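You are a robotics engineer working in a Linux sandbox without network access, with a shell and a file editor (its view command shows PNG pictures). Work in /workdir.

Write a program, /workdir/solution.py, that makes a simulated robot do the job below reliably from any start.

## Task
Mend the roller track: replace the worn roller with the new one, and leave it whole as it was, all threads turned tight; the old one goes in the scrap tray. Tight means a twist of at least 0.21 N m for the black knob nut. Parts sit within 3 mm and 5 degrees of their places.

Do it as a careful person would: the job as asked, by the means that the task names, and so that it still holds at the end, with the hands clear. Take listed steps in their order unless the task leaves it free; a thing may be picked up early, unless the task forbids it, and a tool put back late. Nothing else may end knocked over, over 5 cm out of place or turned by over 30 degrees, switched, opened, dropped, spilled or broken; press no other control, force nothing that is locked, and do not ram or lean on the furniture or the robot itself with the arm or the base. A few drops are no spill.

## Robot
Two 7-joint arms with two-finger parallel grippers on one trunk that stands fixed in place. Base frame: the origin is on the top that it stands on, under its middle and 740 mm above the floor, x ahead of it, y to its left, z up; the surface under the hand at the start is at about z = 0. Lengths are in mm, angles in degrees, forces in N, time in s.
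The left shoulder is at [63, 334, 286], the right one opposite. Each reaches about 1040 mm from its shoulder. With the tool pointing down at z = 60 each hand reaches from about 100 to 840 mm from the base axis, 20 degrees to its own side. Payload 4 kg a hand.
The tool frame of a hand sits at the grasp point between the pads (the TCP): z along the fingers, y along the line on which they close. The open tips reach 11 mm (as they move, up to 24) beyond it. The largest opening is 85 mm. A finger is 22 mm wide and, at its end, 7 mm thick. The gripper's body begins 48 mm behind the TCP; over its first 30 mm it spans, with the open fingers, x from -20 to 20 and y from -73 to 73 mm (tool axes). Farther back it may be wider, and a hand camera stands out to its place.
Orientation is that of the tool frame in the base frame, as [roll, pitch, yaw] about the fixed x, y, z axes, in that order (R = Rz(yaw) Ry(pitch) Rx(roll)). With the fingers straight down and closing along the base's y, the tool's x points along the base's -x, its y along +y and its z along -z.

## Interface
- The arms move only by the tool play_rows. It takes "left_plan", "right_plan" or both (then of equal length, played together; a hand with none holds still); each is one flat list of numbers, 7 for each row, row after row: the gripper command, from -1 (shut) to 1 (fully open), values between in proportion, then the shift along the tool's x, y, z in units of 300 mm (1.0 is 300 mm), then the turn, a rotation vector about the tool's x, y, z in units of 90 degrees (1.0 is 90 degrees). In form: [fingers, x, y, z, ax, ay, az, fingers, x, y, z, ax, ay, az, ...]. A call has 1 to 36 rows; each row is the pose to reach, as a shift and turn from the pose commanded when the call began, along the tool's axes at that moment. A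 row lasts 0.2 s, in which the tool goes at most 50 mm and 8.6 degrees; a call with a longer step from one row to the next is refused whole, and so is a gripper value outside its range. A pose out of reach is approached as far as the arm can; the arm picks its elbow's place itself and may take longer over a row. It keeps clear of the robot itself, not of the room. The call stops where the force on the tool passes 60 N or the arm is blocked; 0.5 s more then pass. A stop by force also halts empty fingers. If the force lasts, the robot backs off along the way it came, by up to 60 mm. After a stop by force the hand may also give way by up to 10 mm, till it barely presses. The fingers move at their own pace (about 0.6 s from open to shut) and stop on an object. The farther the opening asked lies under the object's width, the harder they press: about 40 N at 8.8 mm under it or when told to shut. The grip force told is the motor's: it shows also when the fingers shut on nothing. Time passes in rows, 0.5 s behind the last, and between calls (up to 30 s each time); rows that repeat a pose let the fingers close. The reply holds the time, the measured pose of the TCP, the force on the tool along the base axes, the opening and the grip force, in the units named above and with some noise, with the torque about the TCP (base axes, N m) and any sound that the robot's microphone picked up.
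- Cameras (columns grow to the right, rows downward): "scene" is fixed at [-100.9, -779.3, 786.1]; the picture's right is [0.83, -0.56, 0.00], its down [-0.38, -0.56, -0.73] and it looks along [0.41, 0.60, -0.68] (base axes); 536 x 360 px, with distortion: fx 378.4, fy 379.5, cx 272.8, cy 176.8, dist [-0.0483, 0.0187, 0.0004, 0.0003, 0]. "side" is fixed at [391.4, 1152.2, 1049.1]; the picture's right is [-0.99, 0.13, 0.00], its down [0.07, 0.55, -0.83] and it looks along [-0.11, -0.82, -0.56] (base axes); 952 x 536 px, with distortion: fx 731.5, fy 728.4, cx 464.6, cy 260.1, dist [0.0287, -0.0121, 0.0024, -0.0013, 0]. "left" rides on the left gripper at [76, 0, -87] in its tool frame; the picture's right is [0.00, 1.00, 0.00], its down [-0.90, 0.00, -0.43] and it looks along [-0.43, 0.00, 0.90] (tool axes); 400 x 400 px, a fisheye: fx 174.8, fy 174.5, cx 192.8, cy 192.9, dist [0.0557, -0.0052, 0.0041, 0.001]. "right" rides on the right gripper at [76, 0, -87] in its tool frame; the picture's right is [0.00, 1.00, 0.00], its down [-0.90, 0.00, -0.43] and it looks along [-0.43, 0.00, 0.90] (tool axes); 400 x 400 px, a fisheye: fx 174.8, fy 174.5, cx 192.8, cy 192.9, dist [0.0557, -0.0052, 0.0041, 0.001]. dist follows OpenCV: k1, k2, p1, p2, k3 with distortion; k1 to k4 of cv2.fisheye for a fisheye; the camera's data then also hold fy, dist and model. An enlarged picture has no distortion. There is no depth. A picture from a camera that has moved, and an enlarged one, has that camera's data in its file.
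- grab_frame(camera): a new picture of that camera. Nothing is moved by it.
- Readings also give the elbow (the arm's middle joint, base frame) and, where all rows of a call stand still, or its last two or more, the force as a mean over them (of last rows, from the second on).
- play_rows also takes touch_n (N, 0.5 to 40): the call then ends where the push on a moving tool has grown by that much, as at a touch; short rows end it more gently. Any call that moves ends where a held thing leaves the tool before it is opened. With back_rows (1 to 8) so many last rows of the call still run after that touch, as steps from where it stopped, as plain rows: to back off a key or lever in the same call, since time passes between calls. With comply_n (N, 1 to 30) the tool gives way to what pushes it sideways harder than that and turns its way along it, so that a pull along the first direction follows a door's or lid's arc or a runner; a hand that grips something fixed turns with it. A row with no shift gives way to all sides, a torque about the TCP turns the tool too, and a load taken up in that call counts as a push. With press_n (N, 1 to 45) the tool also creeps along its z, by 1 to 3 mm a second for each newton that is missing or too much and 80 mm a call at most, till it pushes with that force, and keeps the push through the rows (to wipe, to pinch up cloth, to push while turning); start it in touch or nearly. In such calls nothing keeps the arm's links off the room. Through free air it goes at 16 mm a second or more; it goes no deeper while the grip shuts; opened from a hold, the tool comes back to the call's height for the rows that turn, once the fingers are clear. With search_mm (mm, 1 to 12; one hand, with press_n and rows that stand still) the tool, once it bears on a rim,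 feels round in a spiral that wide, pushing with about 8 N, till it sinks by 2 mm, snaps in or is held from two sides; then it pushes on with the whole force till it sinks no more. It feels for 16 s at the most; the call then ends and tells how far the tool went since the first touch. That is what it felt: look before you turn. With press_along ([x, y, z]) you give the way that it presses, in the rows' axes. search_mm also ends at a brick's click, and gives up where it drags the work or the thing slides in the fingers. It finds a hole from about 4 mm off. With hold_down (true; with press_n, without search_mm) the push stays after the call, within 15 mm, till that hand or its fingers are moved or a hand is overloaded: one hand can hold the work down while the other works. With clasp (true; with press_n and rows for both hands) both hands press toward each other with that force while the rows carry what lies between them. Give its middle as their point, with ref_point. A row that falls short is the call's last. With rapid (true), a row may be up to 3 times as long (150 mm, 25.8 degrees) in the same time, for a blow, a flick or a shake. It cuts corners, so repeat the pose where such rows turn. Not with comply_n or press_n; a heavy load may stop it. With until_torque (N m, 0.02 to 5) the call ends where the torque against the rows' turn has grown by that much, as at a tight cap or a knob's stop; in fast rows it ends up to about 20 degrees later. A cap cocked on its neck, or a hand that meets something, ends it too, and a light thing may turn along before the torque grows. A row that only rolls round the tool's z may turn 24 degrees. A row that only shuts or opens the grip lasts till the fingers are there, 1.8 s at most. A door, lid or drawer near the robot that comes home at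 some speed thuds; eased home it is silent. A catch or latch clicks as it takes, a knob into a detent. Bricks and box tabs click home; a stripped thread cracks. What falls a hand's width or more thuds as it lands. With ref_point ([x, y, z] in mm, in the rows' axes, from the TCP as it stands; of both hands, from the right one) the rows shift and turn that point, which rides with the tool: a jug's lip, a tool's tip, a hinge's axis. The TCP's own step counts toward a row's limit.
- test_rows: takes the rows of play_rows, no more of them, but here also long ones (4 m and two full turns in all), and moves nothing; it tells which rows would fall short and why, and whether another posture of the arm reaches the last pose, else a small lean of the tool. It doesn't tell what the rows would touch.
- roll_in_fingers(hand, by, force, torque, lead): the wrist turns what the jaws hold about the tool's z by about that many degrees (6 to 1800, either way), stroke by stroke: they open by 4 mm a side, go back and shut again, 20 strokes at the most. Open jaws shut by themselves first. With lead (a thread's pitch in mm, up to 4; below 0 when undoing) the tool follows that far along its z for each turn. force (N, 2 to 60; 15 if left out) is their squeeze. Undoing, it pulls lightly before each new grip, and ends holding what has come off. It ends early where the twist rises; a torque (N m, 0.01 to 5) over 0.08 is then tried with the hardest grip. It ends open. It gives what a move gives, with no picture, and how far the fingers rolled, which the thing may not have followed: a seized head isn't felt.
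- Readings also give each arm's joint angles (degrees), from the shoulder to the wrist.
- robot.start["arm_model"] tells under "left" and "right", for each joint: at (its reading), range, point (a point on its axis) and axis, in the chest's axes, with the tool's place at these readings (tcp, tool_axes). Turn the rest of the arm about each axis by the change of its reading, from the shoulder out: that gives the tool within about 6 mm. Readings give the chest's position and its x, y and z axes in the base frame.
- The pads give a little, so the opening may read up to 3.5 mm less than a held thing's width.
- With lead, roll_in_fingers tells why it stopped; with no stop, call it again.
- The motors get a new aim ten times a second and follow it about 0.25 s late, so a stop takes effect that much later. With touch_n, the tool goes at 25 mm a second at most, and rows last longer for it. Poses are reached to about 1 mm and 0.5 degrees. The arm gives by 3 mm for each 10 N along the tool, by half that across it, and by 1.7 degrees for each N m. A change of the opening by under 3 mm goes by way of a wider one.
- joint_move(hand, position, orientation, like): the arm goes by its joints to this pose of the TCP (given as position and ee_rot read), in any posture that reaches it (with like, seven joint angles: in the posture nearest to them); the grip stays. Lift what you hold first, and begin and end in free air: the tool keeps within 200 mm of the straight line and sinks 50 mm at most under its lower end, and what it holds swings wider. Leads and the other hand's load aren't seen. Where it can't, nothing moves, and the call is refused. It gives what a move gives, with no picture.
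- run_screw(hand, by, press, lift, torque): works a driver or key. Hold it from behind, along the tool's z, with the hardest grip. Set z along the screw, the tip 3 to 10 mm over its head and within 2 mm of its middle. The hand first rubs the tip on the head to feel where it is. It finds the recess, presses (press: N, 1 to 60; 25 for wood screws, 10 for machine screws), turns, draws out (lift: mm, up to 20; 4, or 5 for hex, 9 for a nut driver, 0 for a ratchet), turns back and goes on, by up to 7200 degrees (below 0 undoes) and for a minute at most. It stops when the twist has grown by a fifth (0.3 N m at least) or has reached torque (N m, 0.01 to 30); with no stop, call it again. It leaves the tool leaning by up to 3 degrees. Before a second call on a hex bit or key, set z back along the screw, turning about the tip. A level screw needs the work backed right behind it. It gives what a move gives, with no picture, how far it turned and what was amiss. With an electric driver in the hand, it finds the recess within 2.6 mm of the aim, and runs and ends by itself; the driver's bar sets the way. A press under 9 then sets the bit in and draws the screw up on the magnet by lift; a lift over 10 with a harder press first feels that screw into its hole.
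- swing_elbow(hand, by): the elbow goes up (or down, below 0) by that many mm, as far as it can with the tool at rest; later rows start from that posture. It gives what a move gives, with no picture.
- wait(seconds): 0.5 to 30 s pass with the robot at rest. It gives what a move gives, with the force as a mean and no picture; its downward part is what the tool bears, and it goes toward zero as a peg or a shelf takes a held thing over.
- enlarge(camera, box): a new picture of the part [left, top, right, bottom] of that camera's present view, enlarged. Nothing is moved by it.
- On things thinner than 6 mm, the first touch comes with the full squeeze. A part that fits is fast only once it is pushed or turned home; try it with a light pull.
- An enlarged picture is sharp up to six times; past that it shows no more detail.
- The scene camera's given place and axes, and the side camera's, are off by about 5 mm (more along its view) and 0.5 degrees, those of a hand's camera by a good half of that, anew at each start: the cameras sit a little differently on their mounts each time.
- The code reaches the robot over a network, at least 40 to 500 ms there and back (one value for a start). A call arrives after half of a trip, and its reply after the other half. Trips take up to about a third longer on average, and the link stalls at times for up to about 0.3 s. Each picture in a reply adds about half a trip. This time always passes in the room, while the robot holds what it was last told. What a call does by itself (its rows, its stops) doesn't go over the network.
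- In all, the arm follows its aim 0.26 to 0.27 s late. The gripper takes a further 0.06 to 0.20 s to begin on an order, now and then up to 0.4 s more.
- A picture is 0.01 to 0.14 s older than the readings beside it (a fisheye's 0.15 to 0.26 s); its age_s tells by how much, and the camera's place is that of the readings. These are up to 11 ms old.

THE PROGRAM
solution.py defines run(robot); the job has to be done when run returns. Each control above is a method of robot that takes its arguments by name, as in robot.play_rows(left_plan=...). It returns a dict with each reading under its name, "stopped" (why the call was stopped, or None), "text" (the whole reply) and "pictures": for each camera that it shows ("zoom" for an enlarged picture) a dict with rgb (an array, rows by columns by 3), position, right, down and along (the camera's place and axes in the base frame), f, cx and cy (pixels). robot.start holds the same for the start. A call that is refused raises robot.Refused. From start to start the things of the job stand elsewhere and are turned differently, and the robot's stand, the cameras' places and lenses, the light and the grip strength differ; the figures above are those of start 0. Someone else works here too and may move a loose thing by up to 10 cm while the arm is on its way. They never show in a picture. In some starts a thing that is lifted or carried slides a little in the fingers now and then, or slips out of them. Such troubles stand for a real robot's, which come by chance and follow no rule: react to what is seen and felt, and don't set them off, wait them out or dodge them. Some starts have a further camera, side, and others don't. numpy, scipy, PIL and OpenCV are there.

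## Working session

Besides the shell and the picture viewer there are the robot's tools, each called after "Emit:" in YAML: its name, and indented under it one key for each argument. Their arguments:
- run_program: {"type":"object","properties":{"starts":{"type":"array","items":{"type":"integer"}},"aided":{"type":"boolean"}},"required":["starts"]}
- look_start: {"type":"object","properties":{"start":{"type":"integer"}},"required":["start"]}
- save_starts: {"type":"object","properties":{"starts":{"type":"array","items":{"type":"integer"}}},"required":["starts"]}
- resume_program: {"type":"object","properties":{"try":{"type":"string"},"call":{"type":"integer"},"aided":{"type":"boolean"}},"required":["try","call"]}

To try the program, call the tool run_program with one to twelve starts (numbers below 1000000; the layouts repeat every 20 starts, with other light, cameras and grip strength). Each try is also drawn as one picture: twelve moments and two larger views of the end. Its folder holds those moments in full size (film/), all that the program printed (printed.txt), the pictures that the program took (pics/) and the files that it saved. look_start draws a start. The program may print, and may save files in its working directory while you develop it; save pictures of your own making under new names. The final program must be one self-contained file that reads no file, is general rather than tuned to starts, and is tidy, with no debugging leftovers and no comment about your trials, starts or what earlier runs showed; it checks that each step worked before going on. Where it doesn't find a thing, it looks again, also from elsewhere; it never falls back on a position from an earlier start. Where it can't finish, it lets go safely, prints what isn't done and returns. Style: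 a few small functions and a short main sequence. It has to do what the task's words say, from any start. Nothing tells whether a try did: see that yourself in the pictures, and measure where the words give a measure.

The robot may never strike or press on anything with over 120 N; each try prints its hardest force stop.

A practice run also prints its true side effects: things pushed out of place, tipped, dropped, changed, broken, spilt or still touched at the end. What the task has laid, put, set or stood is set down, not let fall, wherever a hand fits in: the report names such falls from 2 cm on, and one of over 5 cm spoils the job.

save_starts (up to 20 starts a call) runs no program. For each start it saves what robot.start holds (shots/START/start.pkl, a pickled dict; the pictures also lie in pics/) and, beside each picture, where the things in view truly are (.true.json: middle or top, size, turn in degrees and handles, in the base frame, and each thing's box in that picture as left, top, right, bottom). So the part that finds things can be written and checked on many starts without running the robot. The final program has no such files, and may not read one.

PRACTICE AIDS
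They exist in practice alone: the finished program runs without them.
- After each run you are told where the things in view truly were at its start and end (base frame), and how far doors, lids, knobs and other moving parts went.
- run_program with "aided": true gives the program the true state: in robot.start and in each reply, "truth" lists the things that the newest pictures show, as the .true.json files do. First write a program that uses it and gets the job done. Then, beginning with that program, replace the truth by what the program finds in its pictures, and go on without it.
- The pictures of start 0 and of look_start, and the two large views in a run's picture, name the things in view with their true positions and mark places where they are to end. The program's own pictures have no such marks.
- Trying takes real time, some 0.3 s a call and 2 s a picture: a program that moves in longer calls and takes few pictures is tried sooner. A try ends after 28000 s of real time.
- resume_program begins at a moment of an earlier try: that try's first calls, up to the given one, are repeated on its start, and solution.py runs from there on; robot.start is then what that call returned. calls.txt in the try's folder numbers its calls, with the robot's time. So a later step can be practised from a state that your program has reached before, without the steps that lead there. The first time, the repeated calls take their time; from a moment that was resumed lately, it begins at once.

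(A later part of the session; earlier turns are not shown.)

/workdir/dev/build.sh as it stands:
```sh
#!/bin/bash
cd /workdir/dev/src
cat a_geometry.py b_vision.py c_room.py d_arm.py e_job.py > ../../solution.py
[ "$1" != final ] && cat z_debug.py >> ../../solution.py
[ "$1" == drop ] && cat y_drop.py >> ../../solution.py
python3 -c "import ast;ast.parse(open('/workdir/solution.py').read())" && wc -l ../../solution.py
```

```bash
cd /workdir/dev; diff -r src021 src; cat src/y_drop.py src/x_resume.py
```

```text
diff -r src021/b_vision.py src/b_vision.py
40a41,45
>     righting: tuple = ()        # for a thing that lies the wrong way: a turn to give it, and the kind it then is
> 
>     @property
>     def round(self):
>         return self.size[0] == self.size[1]
52a58,61
> RAIL_ON_SIDE = Kind((320, 16, 18), yellow, [box(320, 16, 18)], (), (9,), 4, (frame(roll=52), RAIL))
> KNOB_ON_RIM = Kind((15, 28, 27), dull, [np.vstack([ring(28)[:, ::-1] + (x, 0, 0) for x in (-7.5, 2.5)])], (),
>                    (13.5, 75.5), 8, (frame(pitch=90), KNOB))
> KNOB_ON_HEAD = Kind(KNOB.size, dull, [ring(28) + (0, 0, 2.5)], KNOB.holes, (7.5,), 7, (frame(pitch=90), KNOB_ON_RIM))
150c159
<     spreads = np.r_[spread, mount_spread] * np.repeat((1, kind is not KNOB, 1, 1), 3)
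---
>     spreads = np.r_[spread, mount_spread] * np.repeat((1, not kind.round, 1, 1), 3)
183c192
<     yaws, scores, half = np.arange(0, 1 if kind is KNOB else 180, 4), [], int(kind.size[0] / CELL / 1.6) + 8
---
>     yaws, scores, half = np.arange(0, 1 if kind.round else 180, 4), [], int(kind.size[0] / CELL / 1.6) + 8
diff -r src021/c_room.py src/c_room.py
63c63
<         return pose @ frame(yaw=turn if kind is KNOB else 180 * (abs(turn) > 90))
---
>         return pose @ frame(yaw=turn if kind.round else 180 * (abs(turn) > 90))
diff -r src021/e_job.py src/e_job.py
31c31,33
<     elif kind is RAIL:
---
>     elif kind in (KNOB_ON_RIM, KNOB_ON_HEAD):
>         ways = ((0, -45, -5), (180, 45, 5))
>     elif kind in (RAIL, RAIL_ON_SIDE):
35c37
<     return [(6 * abs(lean) + 4 * offset, grip(kind, heading, lean, offset)) for heading, lean, offset in ways]
---
>     return [(6 * abs(lean) + 4 * abs(offset), grip(kind, heading, lean, offset)) for heading, lean, offset in ways]
40,44c42,44
<     if kind is KNOB:
<         return [(0, pose @ frame(yaw=yaw)) for yaw in range(0, 360, 30)]
<     if kind is RAIL:
<         return [(0, pose)]
<     return [(10 * abs(roll), pose @ frame(yaw=yaw, roll=roll)) for yaw in (0, 180) for roll in (0, -20, 20)]
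---
>     if kind in (ROLLER, WORN):
>         return [(10 * abs(roll), pose @ frame(yaw=yaw, roll=roll)) for yaw in (0, 180) for roll in (0, -20, 20)]
>     return [(0, pose @ frame(yaw=yaw)) for yaw in range(0, 360, 30 if kind.round else 360)]
50c50
<     spine = np.outer(np.linspace(-1, 1, length // 20), ((length - width) / 2, 0, 0))
---
>     spine = np.outer(np.linspace(-1, 1, max(length // 20, 1)), ((length - width) / 2, 0, 0))
153c153
<         for yaw in range(0, 360, 45 if kind is KNOB else 90):
---
>         for yaw in range(0, 360, 45 if kind.size[0] < 30 else 90):
Only in src: x_resume.py
Only in src: y_drop.py
diff -r src021/z_debug.py src/z_debug.py
7c7
< def print(*a): _log(_t(), '!!', *a); _S['short'].append(_t() + ' ' + ' '.join(map(str, a))[:150])
---
> def print(*a): _log(_t(), '!!', *a); _S['short'].append(_t() + ' ' + ' '.join(map(str, a))[:330])
25c25
< _names = {id(RAIL): 'guide rail', id(KNOB): 'black knob nut', id(ROLLER): 'roller', id(WORN): 'worn roller', id(TRAY): 'scrap tray'}
---
> _names = {id(RAIL): 'guide rail', id(KNOB): 'black knob nut', id(ROLLER): 'roller', id(WORN): 'worn roller', id(TRAY): 'scrap tray', id(KNOB_ON_RIM): 'black knob nut', id(KNOB_ON_HEAD): 'black knob nut', id(RAIL_ON_SIDE): 'guide rail'}
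75c75
<     builtins.print('\n'.join(_S['short'][-6:]), '\nEND', _t(), 'searches', sum('search_mm' in l for l in _S['log']))
---
>     builtins.print('\n'.join(_S['short'][-16:]), '\nEND', _t(), 'searches', sum('search_mm' in l for l in _S['log']))

# ======================= DEV ONLY: let parts go in mid-carry, to practise finding them again =======================
_D = dict(rng=None, done=set(), p=0.5, kinds=None)
_carry = Bench.carry
def _c(self, target):
    arm, part = self.arm, self.held
    if _D['rng'] is None:
        _D['rng'] = np.random.default_rng(int(abs(np.sum(arm.robot.start['right_position'])) * 10 + np.sum(arm.robot.start['pictures']['scene']['rgb'])) + SEED)
    key = (part.name, part.home is not None and distance(target, part.home) < 10)
    first = key not in _D['done']; _D['done'].add(key)
    if not first or _D['rng'].random() > _D['p']:
        return _carry(self, target)
    goal = above(target, self.hold)
    poses = self.route(arm.aim, goal, balls(part.kind, self.hold)) or arm.arch(arm.aim, goal, 0)
    k = int(_D['rng'].integers(0, max(len(poses) - 2, 1)))
    op = [SHUT] * (len(poses) + 4)
    op[k:k + 3] = [part.kind.size[1] + 9] * 3
    _log(_t(), '## DROP', part.name, 'row', k, 'of', len(poses), 'at', _pp(poses[k] @ inverse(self.hold)))
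    _S['short'].append(_t() + ' DROP ' + part.name)
    arm.follow(poses + poses[-1:] * 4, op)
Bench.carry = _c
SEED = 0

# ======================= DEV ONLY: resume =======================
def _bench(robot, side, track, corr):
    arm = Arm(robot, side); _S['arm'] = arm; arm.correction = motion(np.array(corr, float))
    bench = Bench(arm, frame(track[:3], track[3]))
    sides = (("near", -RAIL_Y), ("far", RAIL_Y))
    knobs = [Part(f"{name} knob", KNOB, bench.track @ frame((0, y, KNOB_Z - RAIL_Z))) for name, y in sides]
    rails = [Part(f"{name} rail", RAIL, bench.track @ frame((0, y, 0))) for name, y in sides]
    slots = [bench.track @ frame((x, 0, ROLLER_Z - RAIL_Z), 90) for x in (75, -125, -75, -25, 25, 125)]
    worn = Part("worn roller", WORN, slots[0])
    bench.parts = [*knobs, *rails, worn, *(Part("roller", ROLLER, slot) for slot in slots[1:])]
    for part in bench.parts:
        part.pose, part.seated = part.home, True
    return bench, knobs, rails, worn, Part("new roller", ROLLER, slots[0]), Part("scrap tray", TRAY)
```

```bash
cd /workdir/dev; cp -r src src_e7; cp src021/{a_geometry,b_vision,c_room,d_arm,e_job}.py src/; cp src021/z_debug.py src/z_debug.py; sed -i "s/\[:150\])/[:330])/; s/_S\['short'\]\[-6:\]/_S['short'][-16:]/" src/z_debug.py; ./build.sh final; awk 'length>120' ../solution.py; cp ../solution.py sol_021_final.py; python3 -m pyflakes ../solution.py 2>&1 | head
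```

```text
982 ../../solution.py
python3.13: No module named pyflakes
```

Emit:
run_program:
  starts: [301,302,303,304,305,306,307,308,309,310]
  aided: false

```text
start 301: the program ran to its end; ended at 1274 s after 376 calls; force stops 0; side effects: none; picture: runs/029_start301/film.png
truly, at the start (base frame, mm): roller middle [290.0, -135.0, 36.0], turned -90.0 degrees; roller middle [290.0, -185.0, 36.0], turned -90.0 degrees; roller middle [290.0, -235.0, 36.0], turned -90.0 degrees; roller middle [290.0, -285.0, 36.0], turned -90.0 degrees; roller middle [364.0, 23.0, 28.0], turned -58.0 degrees; roller middle [290.0, -385.0, 36.0], turned -90.0 degrees; guide rail middle [222.0, -260.0, 54.0], turned -90.0 degrees; guide rail middle [358.0, -260.0, 54.0], turned -90.0 degrees; black knob nut middle [222.0, -260.0, 70.0], turned -90.0 degrees; black knob nut middle [358.0, -260.0, 70.0], turned -90.0 degrees; worn roller middle [290.0, -335.0, 36.0], turned -90.0 degrees; scrap tray top [300.0, -560.0, 4.0], turned -90.0 degrees; leaflet middle [548.0, -326.0, 133.0], turned -83.0 degrees; scrap tray middle [300.0, -560.0, 18.0], turned -90.0 degrees; roller rest middle [363.0, 24.0, 17.0], turned -58.0 degrees; signal lamp middle [370.0, 270.0, 45.0], turned -90.0 degrees
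truly, at the end (base frame, mm): roller middle [290.0, -135.0, 36.0], turned -90.0 degrees; roller middle [290.0, -185.0, 36.0], turned -90.0 degrees; roller middle [290.0, -235.0, 36.0], turned -90.0 degrees; roller middle [290.0, -285.0, 36.0], turned -90.0 degrees; roller middle [290.0, -335.0, 36.0], turned -90.0 degrees; roller middle [290.0, -385.0, 36.0], turned -90.0 degrees; guide rail middle [222.0, -260.0, 54.0], turned -90.0 degrees; guide rail middle [358.0, -260.0, 54.0], turned -90.0 degrees; black knob nut middle [222.0, -260.0, 69.0], turned -129.0 degrees; black knob nut middle [358.0, -260.0, 69.0], turned -87.0 degrees; worn roller middle [301.0, -558.0, 18.0], turned -90.0 degrees; scrap tray top [300.0, -560.0, 4.0], turned -90.0 degrees; leaflet middle [548.0, -326.0, 133.0], turned -83.0 degrees; scrap tray middle [300.0, -560.0, 18.0], turned -90.0 degrees; roller rest middle [364.0, 23.0, 17.0], turned -58.0 degrees
Trouble: the near knob is not in the fingers.

start 302: the program ran to its end; ended at 991 s after 341 calls; force stops 0; side effects: none; picture: runs/029_start302/film.png
truly, at the start (base frame, mm): roller middle [290.0, 115.0, 36.0], turned -90.0 degrees; roller middle [290.0, 65.0, 36.0], turned -90.0 degrees; roller middle [290.0, 15.0, 36.0], turned -90.0 degrees; roller middle [290.0, -35.0, 36.0], turned -90.0 degrees; roller middle [359.0, 240.0, 28.0], turned -124.0 degrees; roller middle [290.0, -135.0, 36.0], turned -90.0 degrees; guide rail middle [222.0, -10.0, 54.0], turned -90.0 degrees; guide rail middle [358.0, -10.0, 54.0], turned -90.0 degrees; black knob nut middle [222.0, -10.0, 70.0], turned -90.0 degrees; black knob nut middle [358.0, -10.0, 70.0], turned -90.0 degrees; worn roller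 middle [290.0, -85.0, 36.0], turned -90.0 degrees; scrap tray top [300.0, -310.0, 4.0], turned -90.0 degrees; leaflet middle [560.0, -121.0, 133.0], turned -98.0 degrees; roller rest middle [360.0, 240.0, 17.0], turned -124.0 degrees; scrap tray middle [300.0, -310.0, 18.0], turned -90.0 degrees; signal lamp middle [370.0, 520.0, 45.0], turned -90.0 degrees
truly, at the end (base frame, mm): roller middle [290.0, 115.0, 36.0], turned -90.0 degrees; roller middle [290.0, 65.0, 36.0], turned -90.0 degrees; roller middle [290.0, 15.0, 36.0], turned -90.0 degrees; roller middle [290.0, -35.0, 36.0], turned -90.0 degrees; roller middle [290.0, -85.0, 36.0], turned -90.0 degrees; roller middle [290.0, -135.0, 36.0], turned -90.0 degrees; guide rail middle [223.0, -9.0, 54.0], turned -90.0 degrees; guide rail middle [358.0, -10.0, 54.0], turned -90.0 degrees; black knob nut middle [222.0, -10.0, 69.0], turned -83.0 degrees; black knob nut middle [358.0, -10.0, 69.0], turned -49.0 degrees; worn roller middle [301.0, -313.0, 18.0], turned -89.0 degrees; scrap tray top [300.0, -310.0, 4.0], turned -90.0 degrees; roller rest middle [359.0, 239.0, 17.0], turned -124.0 degrees; leaflet middle [560.0, -121.0, 133.0], turned -98.0 degrees; scrap tray middle [300.0, -310.0, 18.0], turned -90.0 degrees; thumb nut middle [225.0, 595.0, 8.0], turned -90.0 degrees
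Trouble: the arm did not get where it was sent.

start 303: the program ran to its end; ended at 1077 s after 379 calls; force stops 0; side effects: none; picture: runs/029_start303/film.png
truly, at the start (base frame, mm): roller middle [240.0, 65.0, 36.0], turned -90.0 degrees; roller middle [240.0, 15.0, 36.0], turned -90.0 degrees; roller middle [240.0, -35.0, 36.0], turned -90.0 degrees; roller middle [240.0, -85.0, 36.0], turned -90.0 degrees; roller middle [129.0, 192.0, 28.0], turned -61.0 degrees; roller middle [240.0, -185.0, 36.0], turned -90.0 degrees; guide rail middle [172.0, -60.0, 54.0], turned -90.0 degrees; guide rail middle [308.0, -60.0, 54.0], turned -90.0 degrees; black knob nut middle [172.0, -60.0, 70.0], turned -90.0 degrees; black knob nut middle [308.0, -60.0, 70.0], turned -90.0 degrees; worn roller middle [240.0, -135.0, 36.0], turned -90.0 degrees; scrap tray top [250.0, -360.0, 4.0], turned -90.0 degrees; leaflet middle [482.0, -10.0, 133.0], turned -87.0 degrees; scrap tray middle [250.0, -360.0, 18.0], turned -90.0 degrees
truly, at the end (base frame, mm): roller middle [240.0, 65.0, 36.0], turned -90.0 degrees; roller middle [240.0, 15.0, 36.0], turned -90.0 degrees; roller middle [240.0, -35.0, 36.0], turned -90.0 degrees; roller middle [240.0, -85.0, 36.0], turned -90.0 degrees; roller middle [240.0, -135.0, 36.0], turned -90.0 degrees; roller middle [240.0, -185.0, 36.0], turned -90.0 degrees; guide rail middle [171.0, -60.0, 54.0], turned -90.0 degrees; guide rail middle [307.0, -60.0, 54.0], turned -90.0 degrees; black knob nut middle [172.0, -60.0, 69.0], turned -162.0 degrees; black knob nut middle [308.0, -60.0, 69.0], turned -176.0 degrees; worn roller middle [252.0, -362.0, 18.0], turned -89.0 degrees; scrap tray top [250.0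, -360.0, 4.0], turned -90.0 degrees; leaflet middle [482.0, -10.0, 133.0], turned -87.0 degrees; roller rest middle [129.0, 192.0, 17.0], turned -61.0 degrees; scrap tray middle [250.0, -360.0, 18.0], turned -90.0 degrees; contact head middle [320.0, 570.0, 29.0], turned -90.0 degrees
Trouble: the arm did not get where it was sent.
Trouble: the far knob is not in the fingers.

start 304: the program ran to its end; ended at 1144 s after 360 calls; force stops 0; side effects: none; picture: runs/029_start304/film.png
truly, at the start (base frame, mm): roller middle [240.0, -135.0, 36.0], turned -90.0 degrees; roller middle [240.0, -185.0, 36.0], turned -90.0 degrees; roller middle [240.0, -235.0, 36.0], turned -90.0 degrees; roller middle [240.0, -285.0, 36.0], turned -90.0 degrees; roller middle [303.0, 35.0, 28.0], turned -79.0 degrees; roller middle [240.0, -385.0, 36.0], turned -90.0 degrees; guide rail middle [172.0, -260.0, 54.0], turned -90.0 degrees; guide rail middle [308.0, -260.0, 54.0], turned -90.0 degrees; black knob nut middle [172.0, -260.0, 70.0], turned -90.0 degrees; black knob nut middle [308.0, -260.0, 70.0], turned -90.0 degrees; worn roller middle [240.0, -335.0, 36.0], turned -90.0 degrees; scrap tray top [250.0, -560.0, 4.0], turned -90.0 degrees; leaflet middle [474.0, -287.0, 133.0], turned -92.0 degrees; scrap tray middle [250.0, -560.0, 18.0], turned -90.0 degrees; roller rest middle [303.0, 36.0, 17.0], turned -79.0 degrees
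truly, at the end (base frame, mm): roller middle [240.0, -135.0, 36.0], turned -90.0 degrees; roller middle [240.0, -185.0, 36.0], turned -90.0 degrees; roller middle [240.0, -235.0, 36.0], turned -90.0 degrees; roller middle [240.0, -285.0, 36.0], turned -90.0 degrees; roller middle [241.0, -335.0, 36.0], turned -90.0 degrees; roller middle [240.0, -385.0, 36.0], turned -90.0 degrees; guide rail middle [172.0, -261.0, 54.0], turned -90.0 degrees; guide rail middle [309.0, -261.0, 54.0], turned -90.0 degrees; black knob nut middle [172.0, -260.0, 69.0], turned -25.0 degrees; black knob nut middle [308.0, -260.0, 69.0], turned -83.0 degrees; worn roller middle [249.0, -561.0, 18.0], turned -90.0 degrees; scrap tray top [250.0, -560.0, 4.0], turned -90.0 degrees; leaflet middle [474.0, -287.0, 133.0], turned -92.0 degrees; scrap tray middle [250.0, -560.0, 18.0], turned -90.0 degrees; roller rest middle [302.0, 36.0, 17.0], turned -79.0 degrees

start 305: the program ran to its end; ended at 1112 s after 357 calls; force stops 0; side effects: none; picture: runs/029_start305/film.png
truly, at the start (base frame, mm): roller middle [290.0, -185.0, 36.0], turned -90.0 degrees; roller middle [290.0, -235.0, 36.0], turned -90.0 degrees; roller middle [290.0, -285.0, 36.0], turned -90.0 degrees; roller middle [290.0, -335.0, 36.0], turned -90.0 degrees; roller middle [317.0, -32.0, 28.0], turned -57.0 degrees; roller middle [290.0, -435.0, 36.0], turned -90.0 degrees; guide rail middle [222.0, -310.0, 54.0], turned -90.0 degrees; guide rail middle [358.0, -310.0, 54.0], turned -90.0 degrees; black knob nut middle [222.0, -310.0, 70.0], turned -90.0 degrees; black knob nut middle [358.0, -310.0, 70.0], turned -90.0 degrees; worn roller middle [290.0, -385.0, 36.0], turned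 -90.0 degrees; scrap tray top [300.0, -610.0, 4.0], turned -90.0 degrees; leaflet middle [604.0, -433.0, 133.0], turned -93.0 degrees; scrap tray middle [300.0, -610.0, 18.0], turned -90.0 degrees; roller rest middle [317.0, -31.0, 17.0], turned -57.0 degrees; signal lamp middle [370.0, 220.0, 45.0], turned -90.0 degrees
truly, at the end (base frame, mm): roller middle [290.0, -185.0, 36.0], turned -90.0 degrees; roller middle [290.0, -235.0, 36.0], turned -90.0 degrees; roller middle [290.0, -285.0, 36.0], turned -90.0 degrees; roller middle [290.0, -335.0, 36.0], turned -90.0 degrees; roller middle [289.0, -385.0, 36.0], turned -90.0 degrees; roller middle [290.0, -435.0, 36.0], turned -90.0 degrees; guide rail middle [222.0, -310.0, 54.0], turned -90.0 degrees; guide rail middle [358.0, -309.0, 54.0], turned -90.0 degrees; black knob nut middle [222.0, -310.0, 69.0], turned 34.0 degrees; black knob nut middle [358.0, -310.0, 69.0], turned -108.0 degrees; worn roller middle [300.0, -610.0, 18.0], turned -90.0 degrees; scrap tray top [300.0, -610.0, 4.0], turned -90.0 degrees; roller rest middle [317.0, -31.0, 17.0], turned -58.0 degrees; scrap tray middle [300.0, -610.0, 18.0], turned -90.0 degrees; leaflet middle [604.0, -433.0, 133.0], turned -93.0 degrees; yellow cell nest middle [275.0, 842.0, 6.0], turned -90.0 degrees

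start 306: the program ran to its end; ended at 942 s after 322 calls; force stops 0; side effects: none; picture: runs/029_start306/film.png
truly, at the start (base frame, mm): roller middle [290.0, 115.0, 36.0], turned -90.0 degrees; roller middle [290.0, 65.0, 36.0], turned -90.0 degrees; roller middle [290.0, 15.0, 36.0], turned -90.0 degrees; roller middle [290.0, -35.0, 36.0], turned -90.0 degrees; roller middle [206.0, 275.0, 28.0], turned -72.0 degrees; roller middle [290.0, -135.0, 36.0], turned -90.0 degrees; guide rail middle [222.0, -10.0, 54.0], turned -90.0 degrees; guide rail middle [358.0, -10.0, 54.0], turned -90.0 degrees; black knob nut middle [222.0, -10.0, 70.0], turned -90.0 degrees; black knob nut middle [358.0, -10.0, 70.0], turned -90.0 degrees; worn roller middle [290.0, -85.0, 36.0], turned -90.0 degrees; scrap tray top [300.0, -310.0, 4.0], turned -90.0 degrees; leaflet middle [501.0, 21.0, 133.0], turned -90.0 degrees; scrap tray middle [300.0, -310.0, 18.0], turned -90.0 degrees; roller rest middle [206.0, 276.0, 17.0], turned -72.0 degrees; signal lamp middle [370.0, 520.0, 45.0], turned -90.0 degrees
truly, at the end (base frame, mm): roller middle [290.0, 115.0, 36.0], turned -90.0 degrees; roller middle [290.0, 65.0, 36.0], turned -90.0 degrees; roller middle [290.0, 15.0, 36.0], turned -90.0 degrees; roller middle [290.0, -35.0, 36.0], turned -90.0 degrees; roller middle [291.0, -85.0, 36.0], turned -90.0 degrees; roller middle [290.0, -135.0, 36.0], turned -90.0 degrees; guide rail middle [222.0, -10.0, 54.0], turned -90.0 degrees; guide rail middle [358.0, -11.0, 54.0], turned -90.0 degrees; black knob nut middle [222.0, -10.0, 69.0], turned -114.0 degrees; black knob nut middle [358.0, -10.0, 69.0], turned -68.0 degrees; worn roller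 middle [300.0, -312.0, 18.0], turned -91.0 degrees; scrap tray top [300.0, -310.0, 4.0], turned -90.0 degrees; leaflet middle [501.0, 21.0, 133.0], turned -90.0 degrees; roller rest middle [206.0, 276.0, 17.0], turned -72.0 degrees; scrap tray middle [300.0, -310.0, 18.0], turned -90.0 degrees; thumb nut middle [225.0, 595.0, 8.0], turned -90.0 degrees

start 307: the program ran to its end; ended at 1195 s after 370 calls; force stops 0; side effects: none; picture: runs/029_start307/film.png
truly, at the start (base frame, mm): roller middle [240.0, -85.0, 36.0], turned -90.0 degrees; roller middle [240.0, -135.0, 36.0], turned -90.0 degrees; roller middle [240.0, -185.0, 36.0], turned -90.0 degrees; roller middle [240.0, -235.0, 36.0], turned -90.0 degrees; roller middle [159.0, 27.0, 28.0], turned -77.0 degrees; roller middle [240.0, -335.0, 36.0], turned -90.0 degrees; guide rail middle [172.0, -210.0, 54.0], turned -90.0 degrees; guide rail middle [308.0, -210.0, 54.0], turned -90.0 degrees; black knob nut middle [172.0, -210.0, 70.0], turned -90.0 degrees; black knob nut middle [308.0, -210.0, 70.0], turned -90.0 degrees; worn roller middle [240.0, -285.0, 36.0], turned -90.0 degrees; scrap tray top [250.0, -510.0, 4.0], turned -90.0 degrees; leaflet middle [476.0, -104.0, 133.0], turned -80.0 degrees; scrap tray middle [250.0, -510.0, 18.0], turned -90.0 degrees
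truly, at the end (base frame, mm): roller middle [240.0, -85.0, 36.0], turned -90.0 degrees; roller middle [240.0, -135.0, 36.0], turned -90.0 degrees; roller middle [240.0, -185.0, 36.0], turned -90.0 degrees; roller middle [240.0, -235.0, 36.0], turned -90.0 degrees; roller middle [240.0, -285.0, 36.0], turned -90.0 degrees; roller middle [240.0, -335.0, 36.0], turned -90.0 degrees; guide rail middle [172.0, -209.0, 54.0], turned -90.0 degrees; guide rail middle [308.0, -210.0, 54.0], turned -90.0 degrees; black knob nut middle [172.0, -210.0, 69.0], turned 82.0 degrees; black knob nut middle [308.0, -210.0, 69.0], turned -35.0 degrees; worn roller middle [252.0, -509.0, 18.0], turned -90.0 degrees; scrap tray top [250.0, -510.0, 4.0], turned -90.0 degrees; roller rest middle [159.0, 27.0, 17.0], turned -77.0 degrees; leaflet middle [476.0, -104.0, 133.0], turned -80.0 degrees; scrap tray middle [250.0, -510.0, 18.0], turned -90.0 degrees

start 308: the program ran to its end; ended at 1271 s after 385 calls; force stops 0; side effects: none; picture: runs/029_start308/film.png
truly, at the start (base frame, mm): roller middle [240.0, -85.0, 36.0], turned -90.0 degrees; roller middle [240.0, -135.0, 36.0], turned -90.0 degrees; roller middle [240.0, -185.0, 36.0], turned -90.0 degrees; roller middle [240.0, -235.0, 36.0], turned -90.0 degrees; roller middle [177.0, 21.0, 28.0], turned -78.0 degrees; roller middle [240.0, -335.0, 36.0], turned -90.0 degrees; guide rail middle [172.0, -210.0, 54.0], turned -90.0 degrees; guide rail middle [308.0, -210.0, 54.0], turned -90.0 degrees; black knob nut middle [172.0, -210.0, 70.0], turned -90.0 degrees; black knob nut middle [308.0, -210.0, 70.0], turned -90.0 degrees; worn roller middle [240.0, -285.0, 36.0], turned -90.0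 degrees; scrap tray top [250.0, -510.0, 4.0], turned -90.0 degrees; leaflet middle [517.0, -290.0, 133.0], turned -78.0 degrees; scrap tray middle [250.0, -510.0, 18.0], turned -90.0 degrees
truly, at the end (base frame, mm): roller middle [240.0, -85.0, 36.0], turned -90.0 degrees; roller middle [240.0, -135.0, 36.0], turned -90.0 degrees; roller middle [240.0, -185.0, 36.0], turned -90.0 degrees; roller middle [240.0, -235.0, 36.0], turned -90.0 degrees; roller middle [240.0, -285.0, 36.0], turned -90.0 degrees; roller middle [240.0, -335.0, 36.0], turned -90.0 degrees; guide rail middle [171.0, -211.0, 54.0], turned -90.0 degrees; guide rail middle [308.0, -210.0, 54.0], turned -90.0 degrees; black knob nut middle [172.0, -210.0, 69.0], turned 90.0 degrees; black knob nut middle [308.0, -210.0, 69.0], turned -40.0 degrees; worn roller middle [251.0, -512.0, 18.0], turned -90.0 degrees; scrap tray top [250.0, -510.0, 4.0], turned -90.0 degrees; roller rest middle [176.0, 21.0, 17.0], turned -78.0 degrees; leaflet middle [517.0, -290.0, 133.0], turned -78.0 degrees; scrap tray middle [250.0, -510.0, 18.0], turned -90.0 degrees
Trouble: the far rail is not in the fingers.

start 309: the program ran to its end; ended at 1106 s after 359 calls; force stops 0; side effects: none; picture: runs/029_start309/film.png
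truly, at the start (base frame, mm): roller middle [240.0, -285.0, 36.0], turned -90.0 degrees; roller middle [240.0, -335.0, 36.0], turned -90.0 degrees; roller middle [240.0, -385.0, 36.0], turned -90.0 degrees; roller middle [240.0, -435.0, 36.0], turned -90.0 degrees; roller middle [146.0, -110.0, 28.0], turned -98.0 degrees; roller middle [240.0, -535.0, 36.0], turned -90.0 degrees; guide rail middle [172.0, -410.0, 54.0], turned -90.0 degrees; guide rail middle [308.0, -410.0, 54.0], turned -90.0 degrees; black knob nut middle [172.0, -410.0, 70.0], turned -90.0 degrees; black knob nut middle [308.0, -410.0, 70.0], turned -90.0 degrees; worn roller middle [240.0, -485.0, 36.0], turned -90.0 degrees; scrap tray top [250.0, -710.0, 4.0], turned -90.0 degrees; leaflet middle [468.0, -377.0, 133.0], turned -95.0 degrees; signal lamp middle [320.0, 120.0, 45.0], turned -90.0 degrees; contact head middle [320.0, 170.0, 29.0], turned -90.0 degrees; contact head middle [320.0, 220.0, 29.0], turned -90.0 degrees
truly, at the end (base frame, mm): roller middle [240.0, -285.0, 36.0], turned -90.0 degrees; roller middle [240.0, -335.0, 36.0], turned -90.0 degrees; roller middle [240.0, -385.0, 36.0], turned -90.0 degrees; roller middle [240.0, -435.0, 36.0], turned -90.0 degrees; roller middle [239.0, -485.0, 36.0], turned -90.0 degrees; roller middle [240.0, -535.0, 36.0], turned -90.0 degrees; guide rail middle [172.0, -410.0, 54.0], turned -90.0 degrees; guide rail middle [308.0, -410.0, 54.0], turned -90.0 degrees; black knob nut middle [172.0, -410.0, 69.0], turned 171.0 degrees; black knob nut middle [308.0, -410.0, 69.0], turned -69.0 degrees; worn roller middle [251.0, -709.0, 18.0], turned -90.0 degrees; scrap tray top [250.0, -710.0, 4.0], turned -90.0 degrees; leaflet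 middle [468.0, -377.0, 133.0], turned -95.0 degrees; roller rest middle [146.0, -110.0, 17.0], turned -98.0 degrees; scrap tray middle [250.0, -710.0, 18.0], turned -90.0 degrees; yellow cell nest middle [225.0, 742.0, 6.0], turned -90.0 degrees

start 310: the program ran to its end; ended at 1101 s after 364 calls; force stops 0; side effects: none; picture: runs/029_start310/film.png
truly, at the start (base frame, mm): roller middle [290.0, -85.0, 36.0], turned -90.0 degrees; roller middle [290.0, -135.0, 36.0], turned -90.0 degrees; roller middle [290.0, -185.0, 36.0], turned -90.0 degrees; roller middle [290.0, -235.0, 36.0], turned -90.0 degrees; roller middle [292.0, 39.0, 28.0], turned -98.0 degrees; roller middle [290.0, -335.0, 36.0], turned -90.0 degrees; guide rail middle [222.0, -210.0, 54.0], turned -90.0 degrees; guide rail middle [358.0, -210.0, 54.0], turned -90.0 degrees; black knob nut middle [222.0, -210.0, 70.0], turned -90.0 degrees; black knob nut middle [358.0, -210.0, 70.0], turned -90.0 degrees; worn roller middle [290.0, -285.0, 36.0], turned -90.0 degrees; scrap tray top [300.0, -510.0, 4.0], turned -90.0 degrees; leaflet middle [552.0, -77.0, 133.0], turned -87.0 degrees; scrap tray middle [300.0, -510.0, 18.0], turned -90.0 degrees; roller rest middle [292.0, 40.0, 17.0], turned -98.0 degrees
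truly, at the end (base frame, mm): roller middle [290.0, -85.0, 36.0], turned -90.0 degrees; roller middle [290.0, -135.0, 36.0], turned -90.0 degrees; roller middle [290.0, -185.0, 36.0], turned -90.0 degrees; roller middle [290.0, -235.0, 36.0], turned -90.0 degrees; roller middle [291.0, -284.0, 36.0], turned -90.0 degrees; roller middle [290.0, -335.0, 36.0], turned -90.0 degrees; guide rail middle [221.0, -209.0, 54.0], turned -90.0 degrees; guide rail middle [359.0, -210.0, 54.0], turned -90.0 degrees; black knob nut middle [222.0, -210.0, 69.0], turned -122.0 degrees; black knob nut middle [358.0, -210.0, 69.0], turned 164.0 degrees; worn roller middle [301.0, -511.0, 18.0], turned -90.0 degrees; scrap tray top [300.0, -510.0, 4.0], turned -90.0 degrees; roller rest middle [292.0, 40.0, 17.0], turned -98.0 degrees; leaflet middle [552.0, -77.0, 133.0], turned -87.0 degrees; scrap tray middle [300.0, -510.0, 18.0], turned -90.0 degrees
Trouble: the near knob is not in the fingers.
```

```bash
cd /workdir/runs; ls 029_start301 | head -30; ls 029_start301/pics | head; cat 029_start301/printed.txt; head -50 029_start301/calls.txt | cut -c1-220
```

```text
calls.txt
film
film.png
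pics
printed.txt
solution.py
000_left.json
000_left.png
000_right.json
000_right.png
000_scene.json
000_scene.png
000_side.json
000_side.png
011_right.json
011_right.png
Trouble: the near knob is not in the fingers.
1 2.6 s play_rows
2 10.5 s play_rows
3 14.3 s joint_move
4 16.2 s play_rows
5 25.0 s joint_move
6 26.7 s joint_move
7 27.2 s grab_frame
8 32.3 s play_rows
9 32.8 s grab_frame
10 39.2 s play_rows
11 39.6 s grab_frame
12 43.9 s play_rows
13 44.4 s grab_frame
14 47.3 s play_rows
15 51.8 s joint_move
16 52.2 s grab_frame
17 55.8 s joint_move
18 56.3 s grab_frame
19 61.1 s joint_move
20 61.5 s grab_frame
21 71.5 s joint_move
22 72.0 s grab_frame
23 76.3 s joint_move
24 77.0 s grab_frame
25 80.6 s joint_move
26 81.1 s grab_frame
27 85.5 s joint_move
28 86.1 s test_rows
29 89.1 s play_rows
30 91.4 s play_rows
31 92.8 s play_rows
32 97.3 s play_rows
33 103.9 s play_rows
34 108.3 s play_rows
35 114.3 s play_rows
36 118.7 s play_rows
37 125.0 s play_rows
38 129.3 s play_rows
39 135.5 s play_rows
40 139.9 s play_rows
41 145.8 s play_rows
42 150.2 s play_rows
43 156.1 s play_rows
44 160.6 s play_rows
45 166.7 s play_rows
46 171.2 s play_rows
47 177.2 s play_rows
48 181.6 s play_rows
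49 187.4 s play_rows
50 192.0 s play_rows
```

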